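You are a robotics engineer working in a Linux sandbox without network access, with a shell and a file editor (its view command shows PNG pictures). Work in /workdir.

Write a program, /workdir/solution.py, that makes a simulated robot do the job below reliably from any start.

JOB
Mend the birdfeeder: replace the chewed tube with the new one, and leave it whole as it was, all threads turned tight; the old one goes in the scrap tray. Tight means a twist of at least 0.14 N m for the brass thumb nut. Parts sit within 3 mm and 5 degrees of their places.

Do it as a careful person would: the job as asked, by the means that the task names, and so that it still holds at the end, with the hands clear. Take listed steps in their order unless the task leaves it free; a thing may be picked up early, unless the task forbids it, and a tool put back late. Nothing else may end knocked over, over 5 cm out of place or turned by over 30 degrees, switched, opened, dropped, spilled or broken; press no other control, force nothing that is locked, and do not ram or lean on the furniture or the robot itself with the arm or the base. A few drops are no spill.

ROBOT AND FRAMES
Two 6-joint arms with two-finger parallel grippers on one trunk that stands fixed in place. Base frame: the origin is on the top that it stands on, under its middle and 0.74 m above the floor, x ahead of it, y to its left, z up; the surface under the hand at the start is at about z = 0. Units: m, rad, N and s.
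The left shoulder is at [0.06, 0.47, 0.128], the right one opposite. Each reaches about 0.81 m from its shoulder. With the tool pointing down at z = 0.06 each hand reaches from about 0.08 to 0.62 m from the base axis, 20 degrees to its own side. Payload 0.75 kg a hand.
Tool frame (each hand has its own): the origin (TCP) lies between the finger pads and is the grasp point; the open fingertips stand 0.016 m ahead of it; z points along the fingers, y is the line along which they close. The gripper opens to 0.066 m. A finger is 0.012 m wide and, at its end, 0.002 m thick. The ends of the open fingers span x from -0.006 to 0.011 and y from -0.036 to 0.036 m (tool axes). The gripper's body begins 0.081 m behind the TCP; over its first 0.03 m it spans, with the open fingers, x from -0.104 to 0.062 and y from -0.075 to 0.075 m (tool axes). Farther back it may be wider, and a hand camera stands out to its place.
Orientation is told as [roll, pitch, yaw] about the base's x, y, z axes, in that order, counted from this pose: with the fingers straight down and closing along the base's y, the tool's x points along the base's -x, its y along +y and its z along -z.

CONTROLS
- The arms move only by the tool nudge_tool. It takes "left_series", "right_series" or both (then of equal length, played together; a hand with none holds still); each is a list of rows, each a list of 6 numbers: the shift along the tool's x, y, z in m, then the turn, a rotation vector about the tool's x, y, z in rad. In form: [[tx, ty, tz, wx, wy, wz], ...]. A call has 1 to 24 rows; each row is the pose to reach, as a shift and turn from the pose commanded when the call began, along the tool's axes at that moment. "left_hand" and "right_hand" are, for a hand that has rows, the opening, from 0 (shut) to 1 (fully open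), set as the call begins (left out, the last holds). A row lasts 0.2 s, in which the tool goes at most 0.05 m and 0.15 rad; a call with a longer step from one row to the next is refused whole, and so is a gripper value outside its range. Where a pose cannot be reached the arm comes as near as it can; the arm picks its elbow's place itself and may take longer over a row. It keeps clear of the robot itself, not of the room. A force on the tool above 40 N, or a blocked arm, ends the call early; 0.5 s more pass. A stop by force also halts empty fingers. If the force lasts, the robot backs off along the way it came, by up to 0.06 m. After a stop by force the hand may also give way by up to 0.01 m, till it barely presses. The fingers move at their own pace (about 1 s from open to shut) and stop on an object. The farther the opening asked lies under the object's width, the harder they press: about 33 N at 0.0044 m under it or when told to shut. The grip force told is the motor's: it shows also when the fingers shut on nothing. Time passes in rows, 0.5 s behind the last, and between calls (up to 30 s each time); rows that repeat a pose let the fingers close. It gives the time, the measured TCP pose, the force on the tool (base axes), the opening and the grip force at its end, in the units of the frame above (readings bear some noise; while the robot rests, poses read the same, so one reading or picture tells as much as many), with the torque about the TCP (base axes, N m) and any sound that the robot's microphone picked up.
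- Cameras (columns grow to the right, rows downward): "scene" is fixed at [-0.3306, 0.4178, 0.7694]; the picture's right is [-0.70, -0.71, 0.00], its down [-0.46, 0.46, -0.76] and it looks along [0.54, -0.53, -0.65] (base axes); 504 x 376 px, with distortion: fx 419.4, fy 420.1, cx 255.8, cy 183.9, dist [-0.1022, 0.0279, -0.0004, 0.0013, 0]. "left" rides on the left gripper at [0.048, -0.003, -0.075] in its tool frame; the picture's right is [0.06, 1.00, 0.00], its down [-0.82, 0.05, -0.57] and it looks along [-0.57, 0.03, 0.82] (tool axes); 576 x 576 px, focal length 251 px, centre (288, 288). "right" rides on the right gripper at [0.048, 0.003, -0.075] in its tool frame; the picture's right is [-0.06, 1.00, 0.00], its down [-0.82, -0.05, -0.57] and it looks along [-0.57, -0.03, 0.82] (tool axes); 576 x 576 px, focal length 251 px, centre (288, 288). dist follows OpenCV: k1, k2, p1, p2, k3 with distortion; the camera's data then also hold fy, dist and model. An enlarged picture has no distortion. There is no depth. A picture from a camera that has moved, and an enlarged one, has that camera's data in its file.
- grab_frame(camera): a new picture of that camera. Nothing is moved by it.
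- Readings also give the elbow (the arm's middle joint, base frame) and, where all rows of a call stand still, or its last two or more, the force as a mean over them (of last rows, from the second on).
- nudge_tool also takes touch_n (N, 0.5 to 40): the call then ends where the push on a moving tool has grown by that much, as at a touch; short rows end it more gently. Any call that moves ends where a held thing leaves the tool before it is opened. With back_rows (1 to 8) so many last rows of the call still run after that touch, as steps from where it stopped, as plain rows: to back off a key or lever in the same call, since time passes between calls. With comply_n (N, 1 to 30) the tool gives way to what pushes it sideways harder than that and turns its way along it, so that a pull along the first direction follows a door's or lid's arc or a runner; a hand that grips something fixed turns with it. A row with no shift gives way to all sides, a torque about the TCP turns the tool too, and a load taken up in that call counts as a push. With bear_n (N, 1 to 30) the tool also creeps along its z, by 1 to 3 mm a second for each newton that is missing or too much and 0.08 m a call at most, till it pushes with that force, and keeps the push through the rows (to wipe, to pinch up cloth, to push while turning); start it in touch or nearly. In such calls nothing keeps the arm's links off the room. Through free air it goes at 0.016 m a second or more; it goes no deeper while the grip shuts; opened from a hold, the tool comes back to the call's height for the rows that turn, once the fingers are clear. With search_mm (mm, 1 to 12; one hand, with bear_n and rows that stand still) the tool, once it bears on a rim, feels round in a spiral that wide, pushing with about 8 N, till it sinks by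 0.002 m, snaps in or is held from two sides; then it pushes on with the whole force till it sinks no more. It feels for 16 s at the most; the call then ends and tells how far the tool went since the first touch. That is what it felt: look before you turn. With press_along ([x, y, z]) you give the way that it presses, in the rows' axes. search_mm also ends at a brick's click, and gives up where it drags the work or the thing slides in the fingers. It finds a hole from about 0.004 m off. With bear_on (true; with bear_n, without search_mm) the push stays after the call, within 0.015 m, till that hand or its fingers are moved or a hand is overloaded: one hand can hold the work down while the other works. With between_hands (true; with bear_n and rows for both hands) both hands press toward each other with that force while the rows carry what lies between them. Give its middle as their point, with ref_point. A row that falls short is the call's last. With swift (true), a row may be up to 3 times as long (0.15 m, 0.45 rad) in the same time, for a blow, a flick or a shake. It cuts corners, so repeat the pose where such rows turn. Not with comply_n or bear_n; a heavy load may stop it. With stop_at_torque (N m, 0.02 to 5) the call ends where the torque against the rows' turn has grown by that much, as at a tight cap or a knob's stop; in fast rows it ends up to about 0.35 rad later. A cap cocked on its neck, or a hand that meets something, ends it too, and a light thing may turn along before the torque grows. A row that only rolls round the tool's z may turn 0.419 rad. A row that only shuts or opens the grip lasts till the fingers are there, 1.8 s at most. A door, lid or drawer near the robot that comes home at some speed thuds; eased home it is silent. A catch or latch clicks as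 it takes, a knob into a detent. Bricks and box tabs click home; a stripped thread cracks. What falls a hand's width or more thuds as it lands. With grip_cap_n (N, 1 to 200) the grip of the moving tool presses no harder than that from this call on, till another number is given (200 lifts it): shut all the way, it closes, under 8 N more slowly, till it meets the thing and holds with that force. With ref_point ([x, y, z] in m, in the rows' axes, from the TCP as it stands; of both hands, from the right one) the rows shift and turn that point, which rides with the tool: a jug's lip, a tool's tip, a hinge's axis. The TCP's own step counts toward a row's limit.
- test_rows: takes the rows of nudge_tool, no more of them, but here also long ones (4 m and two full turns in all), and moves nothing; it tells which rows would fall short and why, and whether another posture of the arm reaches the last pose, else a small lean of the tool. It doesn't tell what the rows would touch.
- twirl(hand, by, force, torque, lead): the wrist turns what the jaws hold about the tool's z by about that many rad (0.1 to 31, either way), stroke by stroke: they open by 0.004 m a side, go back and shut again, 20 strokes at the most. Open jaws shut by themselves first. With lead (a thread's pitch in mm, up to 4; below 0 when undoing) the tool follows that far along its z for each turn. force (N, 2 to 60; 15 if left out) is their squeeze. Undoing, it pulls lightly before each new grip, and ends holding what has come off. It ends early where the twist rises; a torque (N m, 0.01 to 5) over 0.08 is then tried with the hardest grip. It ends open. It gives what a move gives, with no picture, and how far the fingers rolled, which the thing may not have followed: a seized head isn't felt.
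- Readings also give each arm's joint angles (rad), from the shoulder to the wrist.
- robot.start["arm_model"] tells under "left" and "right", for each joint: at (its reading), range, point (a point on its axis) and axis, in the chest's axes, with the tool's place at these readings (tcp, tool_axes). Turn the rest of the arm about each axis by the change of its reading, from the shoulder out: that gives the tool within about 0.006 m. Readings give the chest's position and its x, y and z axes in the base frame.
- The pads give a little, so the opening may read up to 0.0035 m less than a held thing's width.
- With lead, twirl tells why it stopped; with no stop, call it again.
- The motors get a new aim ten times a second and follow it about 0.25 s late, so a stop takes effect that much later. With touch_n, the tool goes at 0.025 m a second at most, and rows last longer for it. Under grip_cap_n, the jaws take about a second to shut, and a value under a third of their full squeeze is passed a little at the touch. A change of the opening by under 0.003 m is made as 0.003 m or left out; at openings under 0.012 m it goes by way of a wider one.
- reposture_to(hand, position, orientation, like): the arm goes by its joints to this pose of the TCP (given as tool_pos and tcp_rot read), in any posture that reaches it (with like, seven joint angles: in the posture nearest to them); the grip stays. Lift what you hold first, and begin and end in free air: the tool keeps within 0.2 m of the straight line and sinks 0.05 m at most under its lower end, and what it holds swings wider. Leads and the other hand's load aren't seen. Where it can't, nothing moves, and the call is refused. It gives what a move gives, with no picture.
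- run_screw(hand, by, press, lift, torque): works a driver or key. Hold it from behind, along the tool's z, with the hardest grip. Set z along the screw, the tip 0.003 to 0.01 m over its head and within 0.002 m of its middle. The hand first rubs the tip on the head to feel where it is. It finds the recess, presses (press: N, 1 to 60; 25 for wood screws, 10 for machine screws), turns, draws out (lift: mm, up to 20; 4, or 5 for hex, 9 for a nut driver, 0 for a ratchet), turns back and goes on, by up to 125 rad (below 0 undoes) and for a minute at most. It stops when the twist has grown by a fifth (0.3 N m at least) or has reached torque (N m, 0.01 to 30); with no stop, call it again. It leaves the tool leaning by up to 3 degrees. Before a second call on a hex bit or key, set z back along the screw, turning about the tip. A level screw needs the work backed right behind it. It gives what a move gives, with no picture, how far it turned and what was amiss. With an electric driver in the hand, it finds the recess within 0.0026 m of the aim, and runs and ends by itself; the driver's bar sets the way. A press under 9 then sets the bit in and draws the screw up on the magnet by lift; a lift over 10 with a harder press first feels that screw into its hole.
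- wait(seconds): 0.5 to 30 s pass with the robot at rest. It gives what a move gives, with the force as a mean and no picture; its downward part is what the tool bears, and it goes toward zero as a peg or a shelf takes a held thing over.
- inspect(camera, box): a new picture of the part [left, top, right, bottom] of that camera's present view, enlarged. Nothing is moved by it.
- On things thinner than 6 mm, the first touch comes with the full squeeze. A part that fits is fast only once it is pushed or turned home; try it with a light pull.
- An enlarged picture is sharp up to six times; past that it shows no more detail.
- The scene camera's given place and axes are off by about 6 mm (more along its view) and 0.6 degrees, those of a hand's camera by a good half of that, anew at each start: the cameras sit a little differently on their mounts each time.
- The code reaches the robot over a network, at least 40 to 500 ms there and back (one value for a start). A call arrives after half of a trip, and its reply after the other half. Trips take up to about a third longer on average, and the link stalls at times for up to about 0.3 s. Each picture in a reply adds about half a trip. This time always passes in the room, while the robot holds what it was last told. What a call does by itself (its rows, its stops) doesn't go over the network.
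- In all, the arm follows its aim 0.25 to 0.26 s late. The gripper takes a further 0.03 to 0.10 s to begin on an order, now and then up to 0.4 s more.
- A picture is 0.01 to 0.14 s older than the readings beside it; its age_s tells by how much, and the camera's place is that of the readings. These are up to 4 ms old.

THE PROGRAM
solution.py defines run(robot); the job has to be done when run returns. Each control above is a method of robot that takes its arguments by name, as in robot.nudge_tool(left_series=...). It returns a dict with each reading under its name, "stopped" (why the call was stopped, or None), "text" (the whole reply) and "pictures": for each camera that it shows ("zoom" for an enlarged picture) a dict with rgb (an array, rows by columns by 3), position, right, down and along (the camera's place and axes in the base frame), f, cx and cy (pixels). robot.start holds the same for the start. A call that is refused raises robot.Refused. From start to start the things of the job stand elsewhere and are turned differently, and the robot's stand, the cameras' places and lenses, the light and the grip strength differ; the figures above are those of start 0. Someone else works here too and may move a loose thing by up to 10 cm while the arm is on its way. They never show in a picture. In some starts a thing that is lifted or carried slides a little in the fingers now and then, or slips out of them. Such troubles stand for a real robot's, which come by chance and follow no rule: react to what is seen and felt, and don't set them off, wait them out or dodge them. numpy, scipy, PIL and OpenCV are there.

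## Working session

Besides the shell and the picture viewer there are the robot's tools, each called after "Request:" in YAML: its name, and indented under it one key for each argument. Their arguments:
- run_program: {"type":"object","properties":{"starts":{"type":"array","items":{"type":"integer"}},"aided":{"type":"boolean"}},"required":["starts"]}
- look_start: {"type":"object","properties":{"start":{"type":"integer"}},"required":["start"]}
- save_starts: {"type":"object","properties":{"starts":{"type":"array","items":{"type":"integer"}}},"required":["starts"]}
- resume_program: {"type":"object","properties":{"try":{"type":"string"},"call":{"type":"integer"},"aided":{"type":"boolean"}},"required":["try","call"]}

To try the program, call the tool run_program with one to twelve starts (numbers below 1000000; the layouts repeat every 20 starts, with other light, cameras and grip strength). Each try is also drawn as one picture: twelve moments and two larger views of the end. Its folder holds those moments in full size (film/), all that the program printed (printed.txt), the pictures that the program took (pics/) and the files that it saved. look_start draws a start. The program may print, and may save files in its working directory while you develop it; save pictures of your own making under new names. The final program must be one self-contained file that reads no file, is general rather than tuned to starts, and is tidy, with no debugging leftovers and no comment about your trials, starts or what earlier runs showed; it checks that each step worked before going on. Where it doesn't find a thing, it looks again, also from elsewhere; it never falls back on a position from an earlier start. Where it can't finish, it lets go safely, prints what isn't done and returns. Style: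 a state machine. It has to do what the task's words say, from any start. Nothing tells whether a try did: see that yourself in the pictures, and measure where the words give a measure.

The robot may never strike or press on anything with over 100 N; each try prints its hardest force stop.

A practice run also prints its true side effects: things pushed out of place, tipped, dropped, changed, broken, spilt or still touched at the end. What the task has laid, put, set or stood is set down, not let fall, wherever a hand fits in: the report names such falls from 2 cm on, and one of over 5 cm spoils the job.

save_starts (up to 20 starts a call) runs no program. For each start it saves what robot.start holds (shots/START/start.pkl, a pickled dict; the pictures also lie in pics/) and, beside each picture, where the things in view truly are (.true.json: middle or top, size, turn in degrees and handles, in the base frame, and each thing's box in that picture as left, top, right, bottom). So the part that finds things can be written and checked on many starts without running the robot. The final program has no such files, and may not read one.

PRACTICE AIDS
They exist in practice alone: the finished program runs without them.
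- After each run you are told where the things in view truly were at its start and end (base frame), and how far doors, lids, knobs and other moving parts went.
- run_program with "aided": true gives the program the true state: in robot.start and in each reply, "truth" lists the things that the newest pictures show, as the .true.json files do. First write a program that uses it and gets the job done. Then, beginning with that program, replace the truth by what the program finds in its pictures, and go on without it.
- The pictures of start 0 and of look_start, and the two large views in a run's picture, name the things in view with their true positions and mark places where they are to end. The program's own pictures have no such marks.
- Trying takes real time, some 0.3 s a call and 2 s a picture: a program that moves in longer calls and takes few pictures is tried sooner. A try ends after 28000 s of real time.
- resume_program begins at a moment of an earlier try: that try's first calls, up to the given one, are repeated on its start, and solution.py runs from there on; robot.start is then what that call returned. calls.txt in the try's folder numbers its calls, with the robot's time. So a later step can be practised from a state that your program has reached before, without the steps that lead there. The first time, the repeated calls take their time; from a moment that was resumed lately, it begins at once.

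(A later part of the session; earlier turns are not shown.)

View /workdir/pics/m.png

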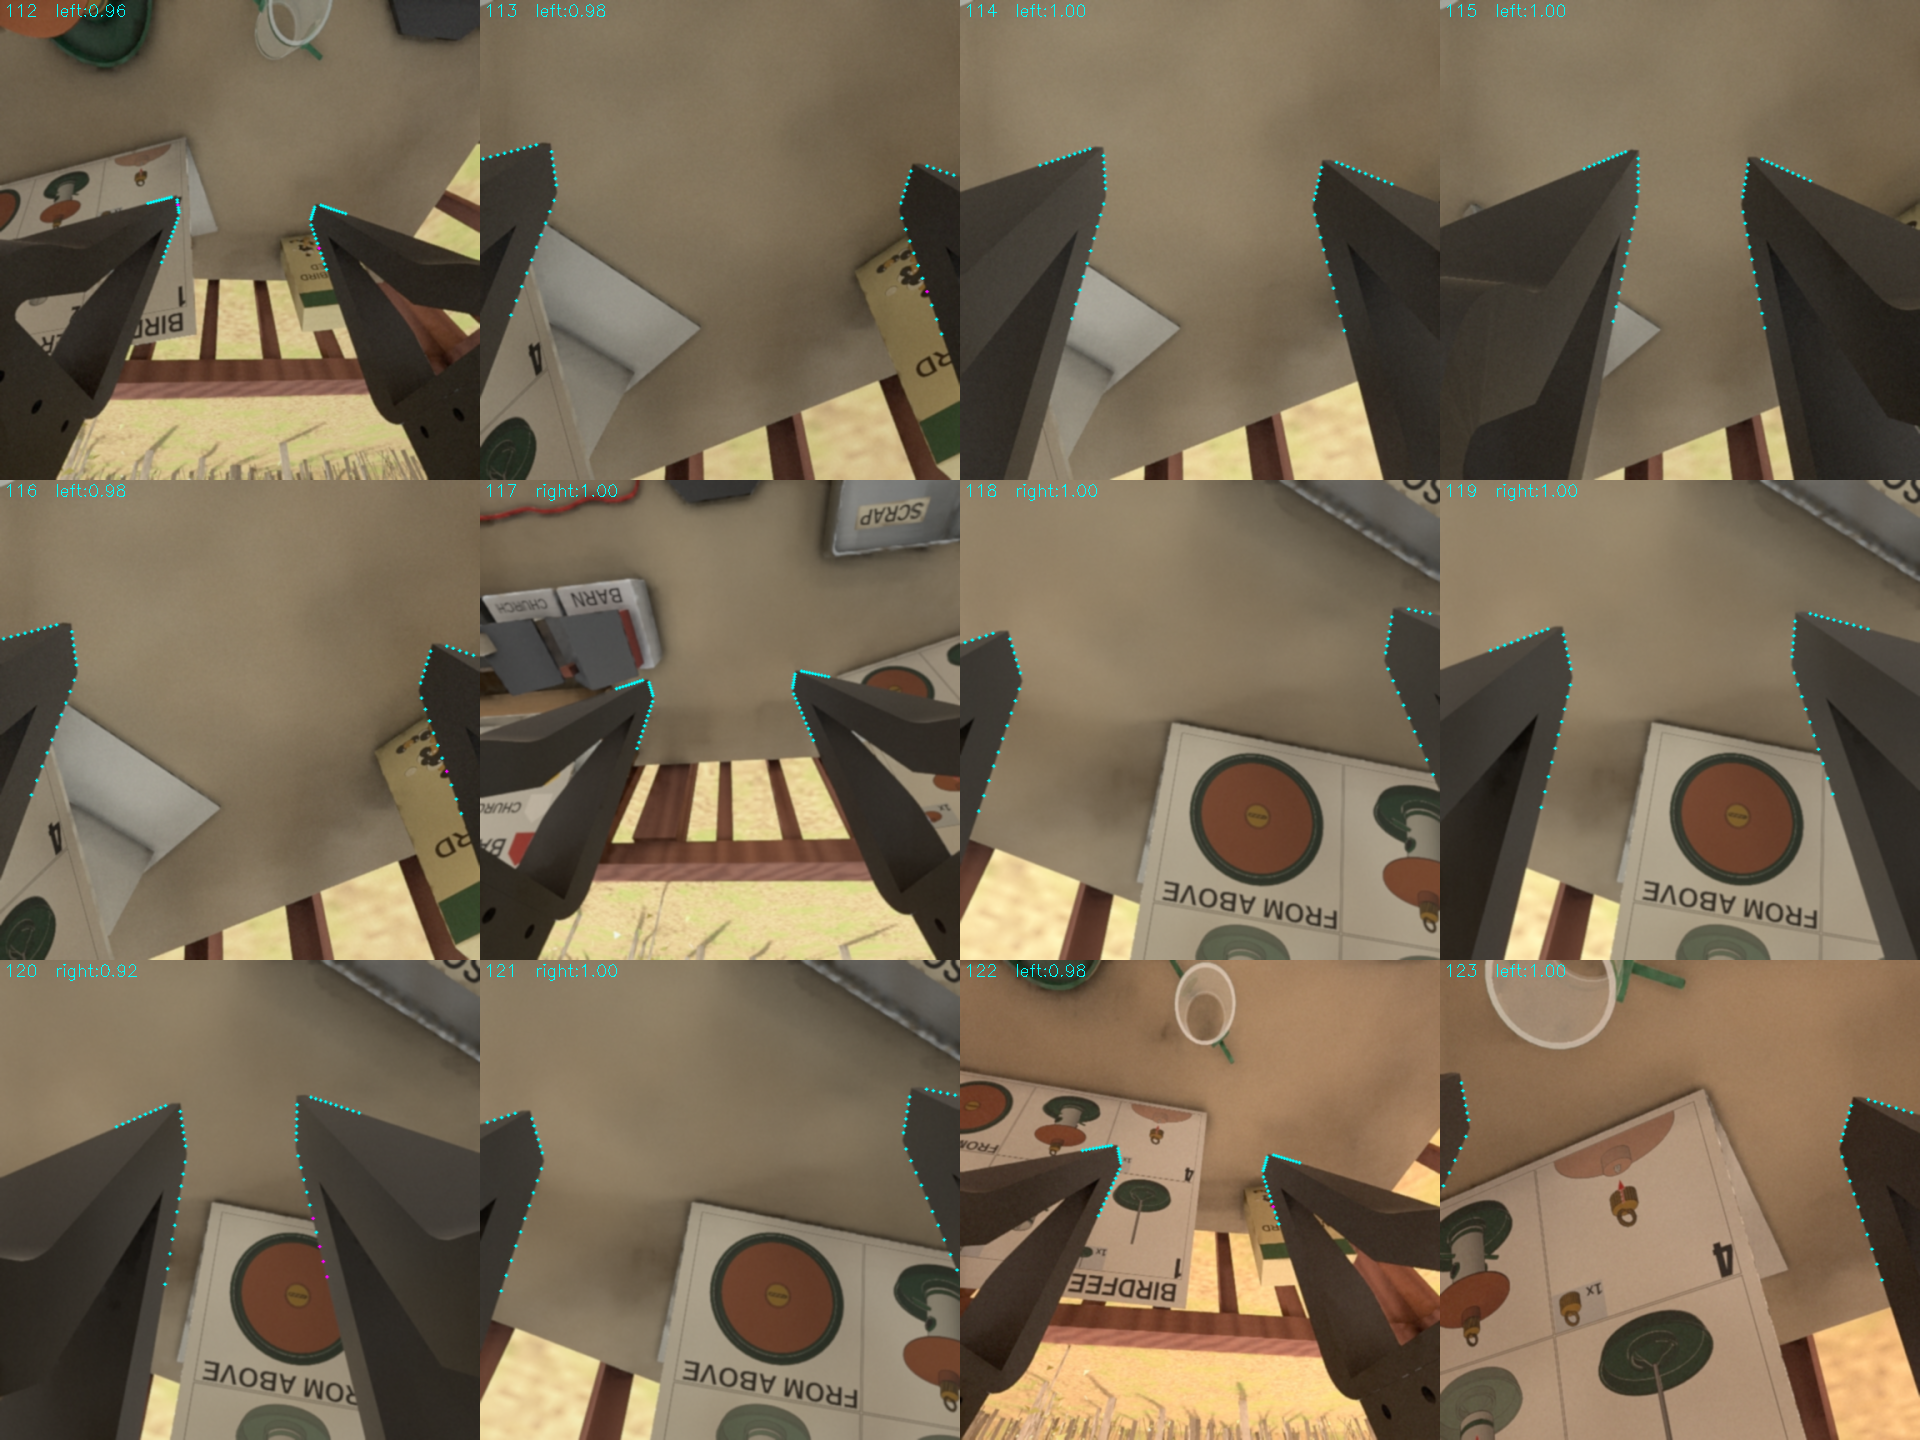

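```bash
cd /workdir; ls -la . dev dev/src runs; cat dev/src/10_geometry.py dev/src/20_shapes.py
```

```text
.:
total 36
drwxr-xr-x  7 agent agent 4096 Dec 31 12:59 .
drwxr-xr-x 22 root  root  4096 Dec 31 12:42 ..
drwxr-xr-x  3 agent agent 4096 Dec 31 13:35 dev
drwxr-xr-x  2 agent agent 4096 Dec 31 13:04 pics
drwxr-xr-x  9 agent agent 4096 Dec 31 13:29 runs
drwxr-xr-x 22 agent agent 4096 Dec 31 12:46 shots
-rw-r--r--  1 agent agent 6870 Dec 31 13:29 solution.py
drwxr-xr-x  3 agent agent 4096 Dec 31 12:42 start0

dev:
total 412
drwxr-xr-x 3 agent agent   4096 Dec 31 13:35 .
drwxr-xr-x 7 agent agent   4096 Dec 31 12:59 ..
-rw-r--r-- 1 agent agent   4162 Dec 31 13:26 ba1.py
-rw-r--r-- 1 agent agent  91689 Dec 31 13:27 cal1.pkl
-rw-r--r-- 1 agent agent    845 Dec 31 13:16 col.py
-rw-r--r-- 1 agent agent    635 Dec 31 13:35 core.py
-rw-r--r-- 1 agent agent   1180 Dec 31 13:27 db1.py
-rw-r--r-- 1 agent agent 221437 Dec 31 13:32 db2.pkl
-rw-r--r-- 1 agent agent   1029 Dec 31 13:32 db2.py
-rw-r--r-- 1 agent agent   1258 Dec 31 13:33 db3.py
-rw-r--r-- 1 agent agent    854 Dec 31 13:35 dbg.py
-rw-r--r-- 1 agent agent   1375 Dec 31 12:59 e1.py
-rw-r--r-- 1 agent agent   1759 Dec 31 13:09 e2.py
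-rw-r--r-- 1 agent agent   1507 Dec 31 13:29 e3.py
-rw-r--r-- 1 agent agent   1167 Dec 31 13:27 em1.py
-rw-r--r-- 1 agent agent    682 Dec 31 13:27 fing.py
-rw-r--r-- 1 agent agent   3166 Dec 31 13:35 fing2.py
-rw-r--r-- 1 agent agent    793 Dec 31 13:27 kin0.py
-rw-r--r-- 1 agent agent   2206 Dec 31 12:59 lib0.py
-rw-r--r-- 1 agent agent    871 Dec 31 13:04 mont.py
-rw-r--r-- 1 agent agent    825 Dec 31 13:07 o1.py
-rw-r--r-- 1 agent agent    257 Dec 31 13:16 o2.py
-rw-r--r-- 1 agent agent    963 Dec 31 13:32 plot.py
-rw-r--r-- 1 agent agent   1238 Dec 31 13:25 prof.py
drwxr-xr-x 2 agent agent   4096 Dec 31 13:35 src
-rw-r--r-- 1 agent agent   2402 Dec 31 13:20 vis0.py

dev/src:
total 36
drwxr-xr-x 2 agent agent  4096 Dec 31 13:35 .
drwxr-xr-x 3 agent agent  4096 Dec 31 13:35 ..
-rw-r--r-- 1 agent agent  3256 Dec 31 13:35 10_geometry.py
-rw-r--r-- 1 agent agent  4528 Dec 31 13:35 20_shapes.py
-rw-r--r-- 1 agent agent  3188 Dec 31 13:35 30_picture.py
-rw-r--r-- 1 agent agent 12182 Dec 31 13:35 40_world.py

runs:
total 36
drwxr-xr-x 9 agent agent 4096 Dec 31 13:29 .
drwxr-xr-x 7 agent agent 4096 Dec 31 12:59 ..
drwxr-xr-x 3 agent agent 4096 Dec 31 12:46 002_start1
drwxr-xr-x 4 agent agent 4096 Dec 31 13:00 003_start0
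drwxr-xr-x 4 agent agent 4096 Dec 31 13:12 004_start0
drwxr-xr-x 4 agent agent 4096 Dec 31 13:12 004_start1
drwxr-xr-x 4 agent agent 4096 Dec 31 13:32 005_start0
drwxr-xr-x 4 agent agent 4096 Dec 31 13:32 005_start2
drwxr-xr-x 4 agent agent 4096 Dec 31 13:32 005_start3
import cv2
import numpy as np
from numpy.linalg import inv, norm
from scipy.spatial.transform import Rotation

MM = 0.001
DEG = np.pi / 180
UP = np.array([0.0, 0.0, 1.0])


# ---------------------------------------------------------------- geometry

def frame(position=(0, 0, 0), axes=np.eye(3)):
    pose = np.eye(4)
    pose[:3, :3], pose[:3, 3] = axes, position
    return pose


def turn(vector):
    return cv2.Rodrigues(np.asarray(vector, float))[0]


def twist(six):
    return frame(six[:3], turn(six[3:]))


def untwist(pose):
    return np.r_[pose[:3, 3], Rotation.from_matrix(pose[:3, :3]).as_rotvec()]


def apply(pose, points):
    return np.asarray(points, float) @ pose[:3, :3].T + pose[:3, 3]


def unit(vectors):
    return vectors / (norm(vectors, axis=-1, keepdims=True) + 1e-12)


def squared_up(axes):
    u, _, vt = np.linalg.svd(axes)
    return u @ vt


def raised(pose, height):
    return frame(UP * height) @ pose


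def wrapped(angle, period=2 * np.pi):
    return (angle + period / 2) % period - period / 2


def heading(vector):
    return np.arctan2(vector[1], vector[0])


def lean(pose):
    """The angle between a frame's z and the vertical."""
    return np.arccos(np.clip(pose[2, 2], -1, 1))


def upright(xy, z=0.0, yaw=0.0):
    return frame((xy[0], xy[1], z), turn(UP * yaw))


def hand_axes(yaw, pitch=0.0, roll=0.0):
    return Rotation.from_euler("xyz", (roll, pitch, yaw)).as_matrix() @ np.diag([-1.0, 1.0, -1.0])


def between(a, b, share):
    spin = untwist(b @ inv(a))[3:]
    return frame(a[:3, 3] + share * (b[:3, 3] - a[:3, 3]), turn(share * spin) @ a[:3, :3])


class Chain:
    """The kinematics of one arm."""

    def __init__(self, model, chest):
        self.live = [i for i, (low, high) in enumerate(model["range"]) if high > low]
        self.limits = np.array(model["range"])[self.live]
        self.rest = np.array(model["at"])[self.live]
        self.points = np.array(model["point"])[self.live] + chest
        self.axes = unit(np.array(model["axis"])[self.live])
        self.tool = frame(np.add(model["tcp"], chest), squared_up(np.transpose(model["tool_axes"])))
        self.shoulder = self.points[1]

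    def forward(self, joints):
        """The tool's pose, and each joint's point and axis."""
        pose, points, axes = np.eye(4), [], []
        for point, axis, angle in zip(self.points, self.axes, joints - self.rest):
            points.append(apply(pose, point))
            axes.append(pose[:3, :3] @ axis)
            spin = turn(axis * angle)
            pose = pose @ frame(point - spin @ point, spin)
        return pose @ self.tool, np.array(points), np.array(axes)

    def inverse(self, goal, joints):
        """The joint angles near the given ones that come closest to the goal."""
        for _ in range(40):
            pose, points, axes = self.forward(joints)
            miss = np.r_[goal[:3, 3] - pose[:3, 3], untwist(goal @ inv(pose))[3:]]
            if norm(miss) < 1e-6:
                break
            rates = np.c_[np.cross(axes, pose[:3, 3] - points), axes]
            step = np.linalg.solve(rates @ rates.T + 1e-5 * np.eye(6), rates @ miss)
            joints = np.clip(joints + step / max(1, abs(step).max() / 0.4), *self.limits.T)
        return joints


# ---------------------------------------------------------------- what the things look like
#
# An edge is a function of the eye's place in the thing's frame. It gives points, tangents and
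# outward directions. It is listed with the picture channel in which it shows, and with +1 where
# that channel is higher inside than outside. Sizes here are in millimetres.

NEAR, FAR, ALL = 1, -1, 0


def ring(radius, z, half=ALL, count=48):
    angles = np.arange(count) * 2 * np.pi / count
    out = np.c_[np.cos(angles), np.sin(angles), np.zeros(count)]
    points = (out * radius + UP * z) * MM

    def edge(eye):
        keep = half * ((eye - points) * out).sum(1) >= 0
        return points[keep], np.cross(UP, out[keep]), out[keep]
    return edge


def flanks(radius, start, end, count=8):
    """The two outlines of a cylinder."""
    middles = np.linspace(start, end, count) * MM
    along = unit(middles[-1] - middles[0])

    def edge(eye):
        toward = eye - middles[0] - along * ((eye - middles[0]) @ along)
        cos = radius * MM / (norm(toward) + 1e-9)
        if cos > 0.9:
            return (np.zeros((0, 3)),) * 3
        across = np.cross(along, unit(toward)) * np.sqrt(1 - cos ** 2)
        out = np.repeat([cos * unit(toward) + across, cos * unit(toward) - across], count, 0)
        return np.tile(middles, (2, 1)) + radius * MM * out, np.tile(along, (2 * count, 1)), out
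    return edge


def sides(radius, low, high, count=8):
    return flanks(radius, (0, 0, low), (0, 0, high), count)


def line(start, end, outward, count=10):
    points = np.linspace(start, end, count) * MM
    along = unit(points[-1] - points[0])
    return lambda eye: (points, np.tile(along, (count, 1)), np.tile(outward, (count, 1)).astype(float))


EDGES = {
    "dish": [(ring(78, 22, FAR, 72), "green", 1), (ring(78, 22, NEAR, 72), "light", 1),
             (ring(74, 22, FAR, 72), "light", -1), (ring(34, 18, NEAR), "light", 1)],
    "roof": [(ring(65, 7, NEAR, 72), "orange", 1), (ring(65, 9, FAR, 72), "orange", 1),
             (ring(15, 30, NEAR, 32), "light", -1)],
    "nut": [(ring(12.8, 16, FAR), "brass", 1), (ring(12.8, 16, NEAR), "light", 1),
            (ring(12.8, 0, NEAR, 32), "brass", 1), (sides(13, 3, 14, 5), "brass", 1)],
    "old": [(sides(28, 25, 105, 12), "brass", 1)],
    "new": [(ring(28, 120), "light", 1)],
    "tray": [],
}

# The solids that hide what lies behind them: (low, high, radius below, radius above).
SOLIDS = {
    "dish": [],
    "roof": [(7, 9, 65, 65), (9, 30, 65, 15), (30, 46, 15, 15)],
    "nut": [(0, 16, 12.8, 12.8), (16, 19, 12, 4), (19, 38, 6, 6)],
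    "old": [(0, 120, 28, 28)],
    "new": [(0, 120, 28, 28)],
    "tray": [],
}

# One fingertip in the tool's frame, counted from its pad: the inner and the outer front corner,
# the back corner, and the ways along which the front and the back outline leave them.
TIP_FRONT, TIP_OUTER, TIP_BACK = np.array([[6.5, 0, 16], [6.5, 1.8, 16], [-3.1, 0, 16.3]])
FRONT_WAY, BACK_WAY = np.array([[0.2, 0.45, -1], [-0.2, 0.03, -1]])


def finger_edges(gap):
    edges = []
    for side in (1, -1):
        def place(point):
            return (point + (0, gap / MM / 2, 0)) * (1, side, 1)
        tip = TIP_BACK - TIP_FRONT
        edges += [line(place(TIP_OUTER + FRONT_WAY), place(TIP_OUTER + 14 * FRONT_WAY), (1, 0, 0)),
                  line(place(TIP_FRONT + 0.15 * tip), place(TIP_FRONT + 0.85 * tip), (0, -side, 0), 6),
                  line(place(TIP_BACK + 2 * BACK_WAY), place(TIP_BACK + 25 * BACK_WAY), (0, -side, 0))]
    return [(edge, "light", -1) for edge in edges]


def hidden(points, eye, solids, margin):
    """Which points lie behind the solids, grown by the margin, as seen from the eye."""
    out = np.zeros(len(points), bool)
    ray = eye - points
    climb = np.where(abs(ray[:, 2]) < 1e-9, 1e-9, ray[:, 2])
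    for low, high, below, above in np.reshape(solids, (-1, 4)) * MM:
        ends = (np.array([[low], [high]]) + min(margin, MM) / 2 * np.array([[-1], [1]]) - points[:, 2]) / climb
        first, last = np.maximum(ends.min(0), 0), np.minimum(ends.max(0), 1)
        slope = (above - below) / (high - low)
        r0, r1 = below + margin + slope * (points[:, 2] - low), slope * climb
        a = (ray[:, :2] ** 2).sum(1) - r1 ** 2
        b = (points[:, :2] * ray[:, :2]).sum(1) - r0 * r1
        c = (points[:, :2] ** 2).sum(1) - r0 ** 2
        for t in (first, last, np.clip(-b / (a + 1e-15), first, last)):
            out |= (last > first) & (a * t * t + 2 * b * t + c < 0)
    return out
```

```bash
cd /workdir; cat dev/src/30_picture.py dev/src/40_world.py; cat dev/dbg.py dev/core.py dev/mont.py
```

```text
# ---------------------------------------------------------------- pictures

class Picture:
    """A picture, its colour channels and the readings that go with it."""

    def __init__(self, camera, data, joints, gap):
        self.camera, self.joints, self.gap = camera, joints, gap
        self.f, self.centre = data["f"], np.array([data["cx"], data["cy"]]) - 0.5
        self.told = self.pose_in(data)
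        rgb = np.asarray(data["rgb"], np.float32)
        if data.get("dist") is not None and np.any(data["dist"]):
            lens = np.array([[self.f, 0, self.centre[0]], [0, data["fy"], self.centre[1]], [0, 0, 1]])
            plain = np.array([[self.f, 0, self.centre[0]], [0, self.f, self.centre[1]], [0, 0, 1]])
            rgb = cv2.undistort(rgb, lens, np.asarray(data["dist"], float), None, plain)
        self.size = np.array(rgb.shape[1::-1])
        self.rgb = cv2.GaussianBlur(rgb, (0, 0), 0.9)
        red, green, blue = np.moveaxis(np.log(self.rgb + 6), 2, 0)
        self.channels = {
            "orange": np.clip((red - green - 0.2) / 0.4, 0, 1),
            "green": np.clip((green - red + 0.05) / 0.4, 0, 1),
            "brass": np.clip((green - blue - 0.45) / 0.7, 0, 1),
            "light": 1.5 * np.log(self.rgb.mean(2) + 6),
        }

    @staticmethod
    def pose_in(data):
        return frame(data["position"], squared_up(np.c_[data["right"], data["down"], data["along"]]))

    def pixels(self, points):
        return self.centre + self.f * points[..., :2] / np.maximum(points[..., 2:], 1e-3)

    def shows(self, pixels, border=3):
        return ((pixels > border) & (pixels < self.size - 1 - border)).all(-1)

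    @staticmethod
    def sample(image, pixels):
        return cv2.remap(image, pixels.astype(np.float32), None, cv2.INTER_LINEAR,
                         borderMode=cv2.BORDER_REPLICATE)

    def steps(self, pixels, normals, channel, sign, reach, keep=4):
        """The places along each normal where the channel steps down, and how clear each step is."""
        offsets = np.arange(-reach - 1, reach + 1.1, 0.5)
        track = pixels[:, None] + offsets[None, :, None] * normals[:, None]
        beside = (normals[:, ::-1] * (1, -1))[:, None]

        def slope(image):
            profile = sum(self.sample(image, track + k * beside) for k in (-2, -1, 0, 1, 2)) / 5
            return profile[:, :-4] - profile[:, 4:]
        drop, change, offsets = sign * slope(self.channels[channel]), norm(slope(self.rgb), axis=2), offsets[2:-2]
        peaks = drop[:, 1:-1] * ((drop[:, 1:-1] > drop[:, :-2]) & (drop[:, 1:-1] >= drop[:, 2:]))
        best = np.argsort(-peaks, 1)[:, :keep]
        rows = np.arange(len(pixels))[:, None]
        clearness = np.clip((peaks[rows, best] - 0.04) / 0.2, 0, 1)
        around = np.clip(best[..., None] + 1 + np.arange(-3, 4), 1, len(offsets) - 2)
        at = np.take_along_axis(around, change[rows[..., None], around].argmax(2)[..., None], 2)[..., 0]
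        before, top, after = change[rows, at - 1], change[rows, at], change[rows, at + 1]
        shift = np.clip(0.5 * (before - after) / np.minimum(before - 2 * top + after, -1e-6), -1, 1)
        return offsets[at] + 0.5 * shift, clearness


# ---------------------------------------------------------------- what is where

HANDS = ("left", "right")
BLOCKS = ([f"{hand} {what}" for hand in HANDS for what in ("joints", "sag", "camera")]
          + ["scene camera", "tremor"] + list(EDGES))


def spread(xy, z, tilt=0.0, yaw=0.0):
    """Standard deviations of a pose, from millimetres and degrees."""
    return np.array([xy * MM, xy * MM, z * MM, tilt * DEG, tilt * DEG, yaw * DEG])


class World:
    """One Kalman filter over the things' poses and the errors of the arms and the cameras.

    Every picture is fitted with the things' edges, so the robot calibrates itself as it works.
    A thing's pose is kept relative to its holder: the table (None), another thing or a hand.
    """

    def __init__(self, start):
        self.chains = {hand: Chain(start["arm_model"][hand], start["chest position"]) for hand in HANDS}
        self.joints = {hand: self.chains[hand].rest for hand in HANDS}
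        self.gaps = {hand: start[f"{hand}_finger_gap"] for hand in HANDS}
        self.mounts = {hand: inv(self.chains[hand].tool) @ Picture.pose_in(start["pictures"][hand])
                       for hand in HANDS}
        self.block = {name: slice(6 * i, 6 * i + 6) for i, name in enumerate(BLOCKS)}
        self.x = np.zeros(6 * len(BLOCKS))
        self.cov = np.zeros((len(self.x),) * 2)
        self.holder, self.base = {}, {}
        self.random = np.random.default_rng(0)
        for hand in HANDS:
            self.reset(f"{hand} joints", np.array([0.7, 0.7, 0.7, 2, 2, 2]) * DEG)
            self.reset(f"{hand} sag", np.array([0, 0.02, 0.02, 0.02, 0.03, 0]))
            self.reset(f"{hand} camera", spread(2.5, 3.5, 0.35, 0.35))
        self.reset("scene camera", spread(5, 9, 0.5, 0.5))

    def reset(self, name, deviations):
        block = self.block[name]
        self.x[block] = self.cov[block, :] = self.cov[:, block] = 0
        self.cov[block, block] = np.diag(np.square(deviations))

    def put(self, thing, pose, deviations, holder=None):
        """Start a thing's estimate afresh."""
        self.holder[thing], self.base[thing] = holder, inv(self.pose(holder)) @ pose
        self.reset(thing, deviations)

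    def loosen(self, thing, deviations):
        """Allow for the thing having moved by that much."""
        block = self.block[thing]
        self.cov[block, block] += np.diag(np.square(deviations))

    def joint_error(self, hand, joints, x=None):
        x = self.x if x is None else x
        pose, points, axes = self.chains[hand].forward(joints)
        lever = np.cross(axes, pose[:3, 3] - points)[:, 2]
        return x[self.block[f"{hand} joints"]] - x[self.block[f"{hand} sag"]] * lever

    def pose(self, name, x=None, picture=None):
        """The true pose of a thing or a hand."""
        x = self.x if x is None else x
        if name is None:
            return np.eye(4)
        if name not in HANDS:
            return self.pose(self.holder[name], x, picture) @ self.base[name] @ twist(x[self.block[name]])
        joints = (picture or self).joints[name]
        pose = self.chains[name].forward(joints + self.joint_error(name, joints, x))[0]
        return pose @ twist(x[self.block["tremor"]]) if picture and picture.camera == name else pose

    def camera(self, name, x=None, picture=None):
        x = self.x if x is None else x
        told = self.pose(name, x, picture) @ self.mounts[name] if name in HANDS else picture.told
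        return told @ twist(x[self.block[f"{name} camera"]])

    def picture(self, camera, data):
        if camera in HANDS:
            tool = Picture.pose_in(data) @ inv(self.mounts[camera])
            self.joints[camera] = self.chains[camera].inverse(tool, self.joints[camera])
        return Picture(camera, data, dict(self.joints), self.gaps.get(camera))

    def views(self, picture, things, x):
        """The things' poses in the camera's frame."""
        back = inv(self.camera(picture.camera, x, picture))
        return [back @ self.pose(thing, x, picture) for thing in things]

    def behind_fingers(self, picture, pixels, x):
        out = np.zeros(pixels.shape[:-1], bool)
        if picture.camera in HANDS:
            tool, = self.views(picture, [picture.camera], x)
            corners = np.array([TIP_OUTER + 70 * FRONT_WAY, TIP_OUTER, TIP_FRONT, TIP_BACK,
                                TIP_BACK + 70 * BACK_WAY]) * MM + (0, picture.gap / 2, 0)
            for side in (1, -1):
                outline = picture.pixels(apply(tool, corners * (1, side, 1)))
                inward = side * unit(np.diff(outline, axis=0))[:, ::-1] * (1, -1)
                depth = ((pixels[..., None, :] - outline[:-1]) * inward).sum(-1).min(-1)
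                out |= depth > -3 - 0.008 * picture.f
        return out

    def outline(self, picture, things, x):
        """The edges that should show, each with how its points move as its thing's view does."""
        others = {name: view for name, view in zip(self.holder, self.views(picture, self.holder, x))}
        edges = []
        for index, (thing, view) in enumerate(zip(things, self.views(picture, things, x))):
            for shape, channel, sign in finger_edges(picture.gap) if thing in HANDS else EDGES[thing]:
                points, tangents, outward = shape(inv(view)[:3, 3])
                seen = apply(view, points)
                pixels = picture.pixels(seen)
                keep = picture.shows(pixels) & (seen[:, 2] > 0.02)
                if thing not in HANDS:
                    keep &= ~self.behind_fingers(picture, pixels, x)
                    for other, pose in others.items():
                        back = inv(pose)
                        margin = -0.6 * MM if other == thing else 0.6 * MM
                        keep &= ~hidden(apply(back, seen), back[:3, 3], SOLIDS[other], margin)
                if keep.sum() < 3:
                    continue
                along = picture.pixels(apply(view, points + 1e-4 * tangents)) - pixels
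                away = picture.pixels(apply(view, points + 1e-4 * outward)) - pixels
                normals = unit(along[:, ::-1] * (1, -1))
                normals *= np.sign((normals * away).sum(1))[:, None]
                slant = -(normals * seen[:, :2]).sum(1) / seen[:, 2]
                push = picture.f / seen[:, 2:] * np.c_[normals, slant]
                edges.append({"thing": index, "channel": channel, "sign": sign, "pixels": pixels[keep],
                              "normals": normals[keep], "rates": np.c_[push, np.cross(seen, push)][keep],
                              "scale": MM * picture.f / seen[keep, 2]})
        return edges

    def view_rates(self, picture, things, x):
        """How each thing's pose in the camera's frame changes with the state."""
        backs = [inv(view) for view in self.views(picture, things, x)]
        names = {picture.camera, "tremor"}
        for name in things:
            while name is not None:
                names.add(name)
                name = self.holder.get(name)
        rates = np.zeros((len(things), 6, len(x)))
        for i in range(len(x)):
            if BLOCKS[i // 6].split()[0] in names and self.cov[i, i] > 0:
                for k, view in enumerate(self.views(picture, things, x + 1e-6 * np.eye(len(x))[i])):
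                    change = view @ backs[k] / 1e-6
                    rates[k, :, i] = *change[:3, 3], change[2, 1], change[0, 2], change[1, 0]
        return rates

    def likeliest(self, rates, places, clearness, noise, count=120):
        """A particle search for the state, of unit prior, that best explains the steps found."""
        _, sizes, ways = np.linalg.svd(rates / noise[:, None], full_matrices=False)
        ways = ways[:max(1, (sizes > 1).sum())]
        means = np.zeros((count, len(ways)))
        covs = np.tile(np.eye(len(ways)), (count, 1, 1))
        weights, each = np.ones(count), np.arange(count)
        for i in self.random.permutation(len(rates))[:240]:
            row = ways @ rates[i]
            pull = covs @ row
            variance = pull @ row + noise[i] ** 2
            misses = places[i] - (means @ row)[:, None]
            odds = clearness[i] * np.exp(-0.5 * misses ** 2 / variance[:, None]) / np.sqrt(variance)[:, None]
            odds = np.cumsum(np.c_[odds, np.full(count, 0.04 / noise[i])], 1)
            choice = (odds < self.random.random(count)[:, None] * odds[:, -1:]).sum(1)
            gain = pull * ((choice < misses.shape[1]) / variance)[:, None]
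            means += gain * misses[each, np.minimum(choice, misses.shape[1] - 1)][:, None]
            covs -= gain[:, :, None] * pull[:, None, :]
            weights *= np.sqrt(odds[:, -1])
            weights /= weights.sum()
            if (weights ** 2).sum() > 4 / count:
                drawn = self.random.choice(count, count, p=weights)
                means, covs, weights = means[drawn], covs[drawn], np.ones(count)
        return means[weights.argmax()] @ ways

    def match(self, picture, things):
        """Fit the things' edges: the new state, its covariance and the share found of each thing."""
        self.reset("tremor", spread(0.2, 0.3, 0.06, 0.06))
        values, vectors = np.linalg.eigh(self.cov)
        root = (vectors * np.sqrt(np.maximum(values, 0)))[:, values > 1e-14]
        state, size = np.zeros(root.shape[1]), root.shape[1]
        for stage, doubt in enumerate((1, 0.3, 0, 0)):
            x = self.x + root @ state
            edges = self.outline(picture, things, x)
            if not edges:
                return self.x, self.cov, dict.fromkeys(things, 0.0)
            if stage < 3:
                moves = self.view_rates(picture, things, x) @ root
            for edge in edges:
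                edge["rates"] = edge["rates"] @ moves[edge["thing"]]
                reach = int(min(4 + 0.4 * edge["scale"].max() + 3 * doubt * norm(edge["rates"], axis=1).max(), 90))
                edge["places"], edge["clearness"] = picture.steps(
                    edge["pixels"], edge["normals"], edge["channel"], edge["sign"], reach)
            rates, places, clearness, scale = (np.concatenate([edge[key] for edge in edges])
                                               for key in ("rates", "places", "clearness", "scale"))
            noise = np.hypot(0.7, 0.2 * scale)
            if doubt:
                state = state + doubt * self.likeliest(
                    doubt * rates, places, clearness, np.hypot(noise, 0.06 * doubt * norm(rates, axis=1)))
                continue
            # Each edge may also seem shifted outward as a whole, by blur and shading.
            member = np.repeat(np.arange(len(edges)), [len(edge["scale"]) for edge in edges])
            rates = np.c_[rates, np.eye(len(edges))[member] * np.hypot(0.25, 0.08 * scale)[:, None]]
            prior, step = np.r_[state, np.zeros(len(edges))], np.zeros(rates.shape[1])
            for _ in range(6):
                misses = (places - (rates @ step)[:, None]) / noise[:, None]
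                merit = np.sqrt(clearness) * np.maximum(1 - (misses / 3) ** 2, 0) ** 2
                weight = merit.max(1) / noise ** 2
                chosen = places[np.arange(len(places)), merit.argmax(1)]
                sure = np.eye(len(step)) + rates.T @ (rates * weight[:, None])
                step = np.linalg.solve(sure, rates.T @ (weight * chosen) - prior)
            state = state + step[:size]
        owner = np.array([edge["thing"] for edge in edges])[member]
        found = merit.max(1) > 0.3
        shares = {thing: found[owner == k].sum() / max(16, (owner == k).sum()) for k, thing in enumerate(things)}
        DEBUG.matched(picture, edges, chosen, found, shares)
        return self.x + root @ state, root @ inv(sure)[:size, :size] @ root.T, shares

    def see(self, picture, *things):
        """Update from a picture. Gives the things that were really there."""
        things = list(things)
        while things:
            x, cov, shares = self.match(picture, things)
            worst = min(things, key=shares.get)
            if shares[worst] >= 0.45:
                self.x, self.cov = x, cov
                break
            things.remove(worst)
        return things


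import pickle
np.set_printoptions(precision=4, suppress=True, linewidth=220)
class _Debug:
    def __init__(s): s.ims=[]; s.tags=[]; s.save=False; s.n=0; s.verbose=False; s.tag=''
    def matched(s,picture,edges,chosen,found,shares):
        im=np.clip(255*(picture.rgb/255)**.8,0,255).astype(np.uint8).copy()
        px=np.concatenate([e['pixels'] for e in edges])
        for p,f in zip(px,found): cv2.circle(im,(int(round(p[0]*8)),int(round(p[1]*8))),12,(0,255,255) if f else (255,0,255),-1,cv2.LINE_AA,3)
        tag=f"{s.n} {s.tag} "+' '.join(f'{k}:{v:.2f}' for k,v in shares.items())
        if s.verbose: print('   match',picture.camera,tag)
        if s.save:
            cv2.putText(im,tag,(4,16),0,.5,(255,255,0)); cv2.imwrite(f'fit{s.n:03d}.jpg',im[...,::-1])
        else: s.ims.append(im); s.tags.append(tag)
        s.n+=1
DEBUG=_Debug()
import glob as _g
for _f in sorted(_g.glob('/workdir/dev/src/*.py'))+['/workdir/dev/dbg.py']: exec(compile(open(_f).read(),_f,'exec'))
from mont import mont
import json,time,sys
def start(s): return pickle.load(open(f'/workdir/shots/{s}/start.pkl','rb'))
def truth(s):
    t={}
    for c in ('scene','left','right'):
        for x in json.load(open(f'/workdir/shots/{s}/pics/000_{c}.true.json'))['things']: t.setdefault(x['name'],x)
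    return t
def show(idx=None,cols=4,size=480):
    idx=range(len(DEBUG.ims)) if idx is None else idx
    mont([DEBUG.ims[i] for i in idx],'/workdir/pics/m.png',cols,size,[DEBUG.tags[i] for i in idx])
import sys,pickle,numpy as np,cv2
from PIL import Image
def mont(ims,out,cols=3,size=576,tags=None):
    rows=(len(ims)+cols-1)//cols
    W=np.zeros((rows*size,cols*size,3),np.uint8)
    for i,im in enumerate(ims):
        k=size/max(im.shape[:2]); im=cv2.resize(np.ascontiguousarray(im),None,fx=k,fy=k,interpolation=cv2.INTER_AREA if k<1 else cv2.INTER_CUBIC)[:size,:size].copy()
        if tags: cv2.putText(im,str(tags[i]),(4,16),0,0.55,(0,255,255),1)
        W[i//cols*size:i//cols*size+im.shape[0],i%cols*size:i%cols*size+im.shape[1]]=im
    Image.fromarray(W).save(out)
if __name__=='__main__':
    L=pickle.load(open(sys.argv[1]+'/log.pkl','rb'))
    cols=int(sys.argv[2]); size=int(sys.argv[3])
    idx=[int(a) for a in sys.argv[4:]] or range(len(L))
    mont([L[i]['pic']['rgb'] for i in idx],'/workdir/pics/m.png',cols,size,[f"{i} {L[i]['tag']}" for i in idx])
```

```bash
cd /workdir; cat dev/lib0.py dev/e2.py dev/fing2.py
```

```text
import numpy as np, pickle, cv2, time
from scipy.spatial.transform import Rotation as Rot
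np.set_printoptions(precision=4, suppress=True, linewidth=200)
R0=np.diag([-1.,1,-1])
def rpy2R(r): return Rot.from_euler('xyz',r).as_matrix()@R0
def R2rpy(R): return Rot.from_matrix(R@R0).as_euler('xyz')
class B:
    def __init__(s,robot):
        s.r=robot; s.last=robot.start; s.log=[]
        s.cmd={h:s.pose(h) for h in('left','right')}
    def pose(s,h): return np.array(s.last[h+'_tool_pos']),rpy2R(s.last[h+'_tcp_rot'])
    def call(s,name,**k):
        o=getattr(s.r,name)(**k)
        if 'left_tool_pos' in o or 'right_tool_pos' in o: s.last={**s.last,**o}
        return o
    def show(s,h,tag=''):
        l=s.last
        print(tag,h,'t',l['time_s'],'p',l[h+'_tool_pos'],'cmd',s.cmd[h][0],'rot',l[h+'_tcp_rot'],'F',l[h+'_force'],'T',l[h+'_ft_torque'],'gap',l[h+'_finger_gap'],l[h+'_gripper_force'],'q',l[h+'_joint angles'],l['stopped'])
    def go(s,h,p,R=None,step=0.04,hold=0,grip=None,**k):
        p0,Ra=s.cmd[h]; R=Ra if R is None else R; p=np.array(p,float)
        d=Ra.T@(p-p0); w=Rot.from_matrix(Ra.T@R).as_rotvec()
        n=int(max(1,np.ceil(np.linalg.norm(d)/step),np.ceil(np.linalg.norm(w)/0.14)))
        if n+hold>24:
            s.go(h,(p+p0)/2,Ra@Rot.from_rotvec(w/2).as_matrix(),step,0,grip,**k); return s.go(h,p,R,step,hold,grip,**k)
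        rows=[list(np.r_[d,w]*min(1,(i+1)/n)) for i in range(n+hold)]
        if grip is not None: k[h+'_hand']=grip
        o=s.call('nudge_tool',**{h+'_series':rows},**k)
        s.cmd[h]=(p,R)
        if o['stopped']: s.cmd[h]=s.pose(h)
        return o
    def snap(s,cam,tag,box=None):
        o=s.call('grab_frame',camera=cam) if box is None else s.call('inspect',camera=cam,box=[int(b) for b in box])
        pic=list(o['pictures'].values())[0]
        s.log.append(dict(tag=tag,cam=cam,pic=pic,truth=o.get('truth'),read={k:v for k,v in s.last.items() if k not in('pictures','text','truth')}))
        return o
    def save(s): pickle.dump(s.log,open('log.pkl','wb'))
def proj(pic,P):
    d=np.asarray(P)-pic['position']
    z=d@pic['along']
    return np.stack([pic['cx']+pic['f']*(d@pic['right'])/z,pic['cy']+pic['f']*(d@pic['down'])/z],-1)
def zoomat(b,h,tag,P,rad):
    p,R=b.pose(h); s=1 if h=='left' else -1
    M=np.array([[.06*s,1,0],[-.82,.05*s,-.57],[-.57,.03*s,.82]])
    d=M@(R.T@(np.array(P)-p)-[.048,-.003*s,-.075])
    c=288+251*d[:2]/d[2]; r=min(287,max(48,251*rad/d[2]*np.linalg.norm(d)/d[2]))
    c=np.clip(c,r,576-r)
    return b.snap(h,tag,[c[0]-r,c[1]-r,c[0]+r,c[1]+r])
def run(robot):
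    b=B(robot)
    T={t['name']:t for t in robot.start['truth']}
    F=np.array(T['feeder roof']['centre'])*[1,1,0]
    rng=np.random.default_rng(1)
    b.go('right',[0.25,-0.33,0.3],rpy2R([0,0,.6]))
    b.go('left',[0.25,0.33,0.3],rpy2R([0,0,-.6]))
    for h,s in(('left',1),('right',-1)):
        yaw=-s*1.37
        for g in (1,.6,.3,1):
            b.go(h,b.cmd[h][0],grip=g,hold=5)
            b.snap(h,'fing',[180,170,400,390])
        for dx,dy,z,pit,dyaw,rol in [(0,.14,.3,0,0,0),(0,.14,.2,0,0,0),(0,.08,.27,0,0,0),(0,.04,.28,0,0,0),(0,.04,.24,0,0,0),(0,0,.28,0,0,0),(0,0,.25,0,0,0),(0,0,.25,0,.8,0),(0,0,.25,0,1.6,0),(0,0,.25,0,0,0),(0,0,.25,0,-.5,0),(0,0,.25,0,0,0),(.06,.05,.27,0,0,0),(.06,.05,.27,0,-.5,0),(0,.05,.27,0,0,0),(-.03,.08,.27,0,0.3,0),(0,.05,.27,0,0,0),(0,.08,.27,0,0,.3),(0,.08,.27,0,0,-.3),(0,.08,.27,0,0,0),(0,.14,.2,-.3,0,0),(0,.14,.18,-.6,0,0),(0,.14,.2,0,0,0),(0,.14,.3,0,0,0)]:
            b.go(h,F+[dx,s*dy,z],rpy2R([rol*s,pit,yaw+s*dyaw]),hold=1); b.show(h)
            zoomat(b,h,'cal',F+[0,0,.1],.115)
        if h=='right':
            b.go(h,F+[-.02,s*.13,.15],rpy2R([0,-.6,yaw]))
            b.go(h,F+[-.02,s*.13,.10],rpy2R([0,-.6,yaw]))
            for z in (.17,.12,.07,.02): zoomat(b,h,'side',F+[0,0,z],.04 if z in(.17,.07) else .085)
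            b.go(h,F+[0,s*.14,.25],rpy2R([0,0,yaw]))
        b.go(h,[0.25,s*0.33,0.3],rpy2R([0,0,-.6*s]))
    b.save()
# finger outline in 3-D, from many mounts and openings
from core import *
import core
from scipy.optimize import least_squares
P=[]
for s in range(20):
    st=start(s); w=World(st)
    for h in HANDS:
        pics=[Picture(h,st['pictures'][h],None,st[h+'_finger_gap'])]
        if s<2: pics+=[Picture(h,l['pic'],None,l['read'][h+'_finger_gap']) for l in pickle.load(open(f'../runs/004_start{s}/log.pkl','rb')) if l['tag']=='fing' and l['cam']==h]
        P.append(dict(s=s,h=h,w=w,pics=pics))
def setg(g):
    core.TIP_FRONT[:]=g[0],0,g[1]; core.TIP_OUTER[:]=g[0],1.8,g[1]; core.TIP_BACK[:]=g[0]-9.6,g[2],g[1]; core.FRONT_WAY[:2]=g[3:5]; core.BACK_WAY[:2]=g[5:7]
# first guess of the ways from corner pixels (left camera, gaps 40 and 20.2)
M=P[0]['w'].mounts['left']; pic=P[0]['pics'][2]
obs=[(40,-1,0,(0,232)),(40,1,0,(570,244)),(20.2,-1,0,(15,270)),(20.2,1,0,(554,270)),(65.9,-1,0,(0,193)),(65.9,1,0,(575,214)),(40,-1,1,(70,575)),(40,1,1,(508,575)),(20.2,-1,1,(176,575)),(20.2,1,1,(425,575)),(65.9,-1,1,(0,452))]
cor=[(40,-1,(172,178),(175,235)),(40,1,(436,193),(425,246)),(65.9,-1,(84.5,174),(93,231)),(65.9,1,(520,198),(504,250))]
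def r0(v):
    setg(v[:7]); V=inv(M@twist(np.r_[v[7:]*MM,0,0,0])); pr=lambda p,g,sd:pic.pixels(apply(V,(p+(0,g/2,0))*(1,sd,1)*MM)); out=[*v[7:],v[2]]
    for g,sd,k,u in obs:
        a=(core.TIP_OUTER,core.TIP_BACK)[k]; b=a+10*(core.FRONT_WAY,core.BACK_WAY)[k]; d=unit(pr(b,g,sd)-pr(a,g,sd)); e=u-pr(a,g,sd); out.append(d[0]*e[1]-d[1]*e[0])
    for g,sd,a,b in cor: out+=[*(pr(core.TIP_FRONT,g,sd)-a),*(pr(core.TIP_BACK,g,sd)-b)]
    return out
r=least_squares(r0,[6.5,16,0,.2,.45,-.2,.03,0,0,0]); print(r.x,np.abs(r.fun).max()); g=r.x[:7]
for it in range(3):
    setg(g); DEBUG.ims=[];DEBUG.tags=[]
    for p in P:
        w=p['w']=World(start(p['s'])); p['c']=[]
        for pic in p['pics']:
            pic.joints=w.joints
            if not w.see(pic,p['h']): print('miss',p['s'],p['h']); continue
            V=w.views(pic,[p['h']],w.x)[0]
            for k,(sh,_,_) in enumerate(finger_edges(pic.gap)):
                pts,t,o=sh(0); u=pic.pixels(apply(V,pts)); n=unit((pic.pixels(apply(V,pts+1e-4*t))-u)[:,::-1]*(1,-1)); n*=np.sign((n*(pic.pixels(apply(V,pts+1e-4*o))-u)).sum(1))[:,None]
                pl,cl=pic.steps(u,n,'light',-1,3); p['c'].append((pic,k,u+pl[:,:1]*n,n*(cl[:,:1]>.3)*pic.shows(u)[:,None]))
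        p['x']=w.x[w.block[p['h']+' camera']].copy()
    sd=spread(2.5,3.5,.3,.3)
    def res(p,x):
        V=inv(p['w'].mounts[p['h']]@twist(x*sd)); return np.concatenate([x]+[((pic.pixels(apply(V,FE(pic.gap)[k][0](0)[0]))-u)*n).sum(1)/.5 for pic,k,u,n in p['c']])
    import functools
    def R(v):
        global FE; setg(v[:7]); FE=functools.cache(finger_edges); return np.concatenate([res(p,x) for p,x in zip(P,v[7:].reshape(-1,6))])
    v=np.r_[g,np.concatenate([p['x']/sd for p in P])]; S=np.zeros((len(R(v)),len(v)));S[:,:7]=1;k=0
    for j,p in enumerate(P): n=len(res(p,p['x']));S[k:k+n,7+6*j:13+6*j]=1;k+=n
    r=least_squares(R,v,jac_sparsity=S,loss='soft_l1',x_scale='jac',max_nfev=60); g=r.x[:7]; X=r.x[7:].reshape(-1,6)*sd*1e3
    print(g,np.abs(r.fun).mean(),X.mean(0),X.std(0))
show(range(12))
```

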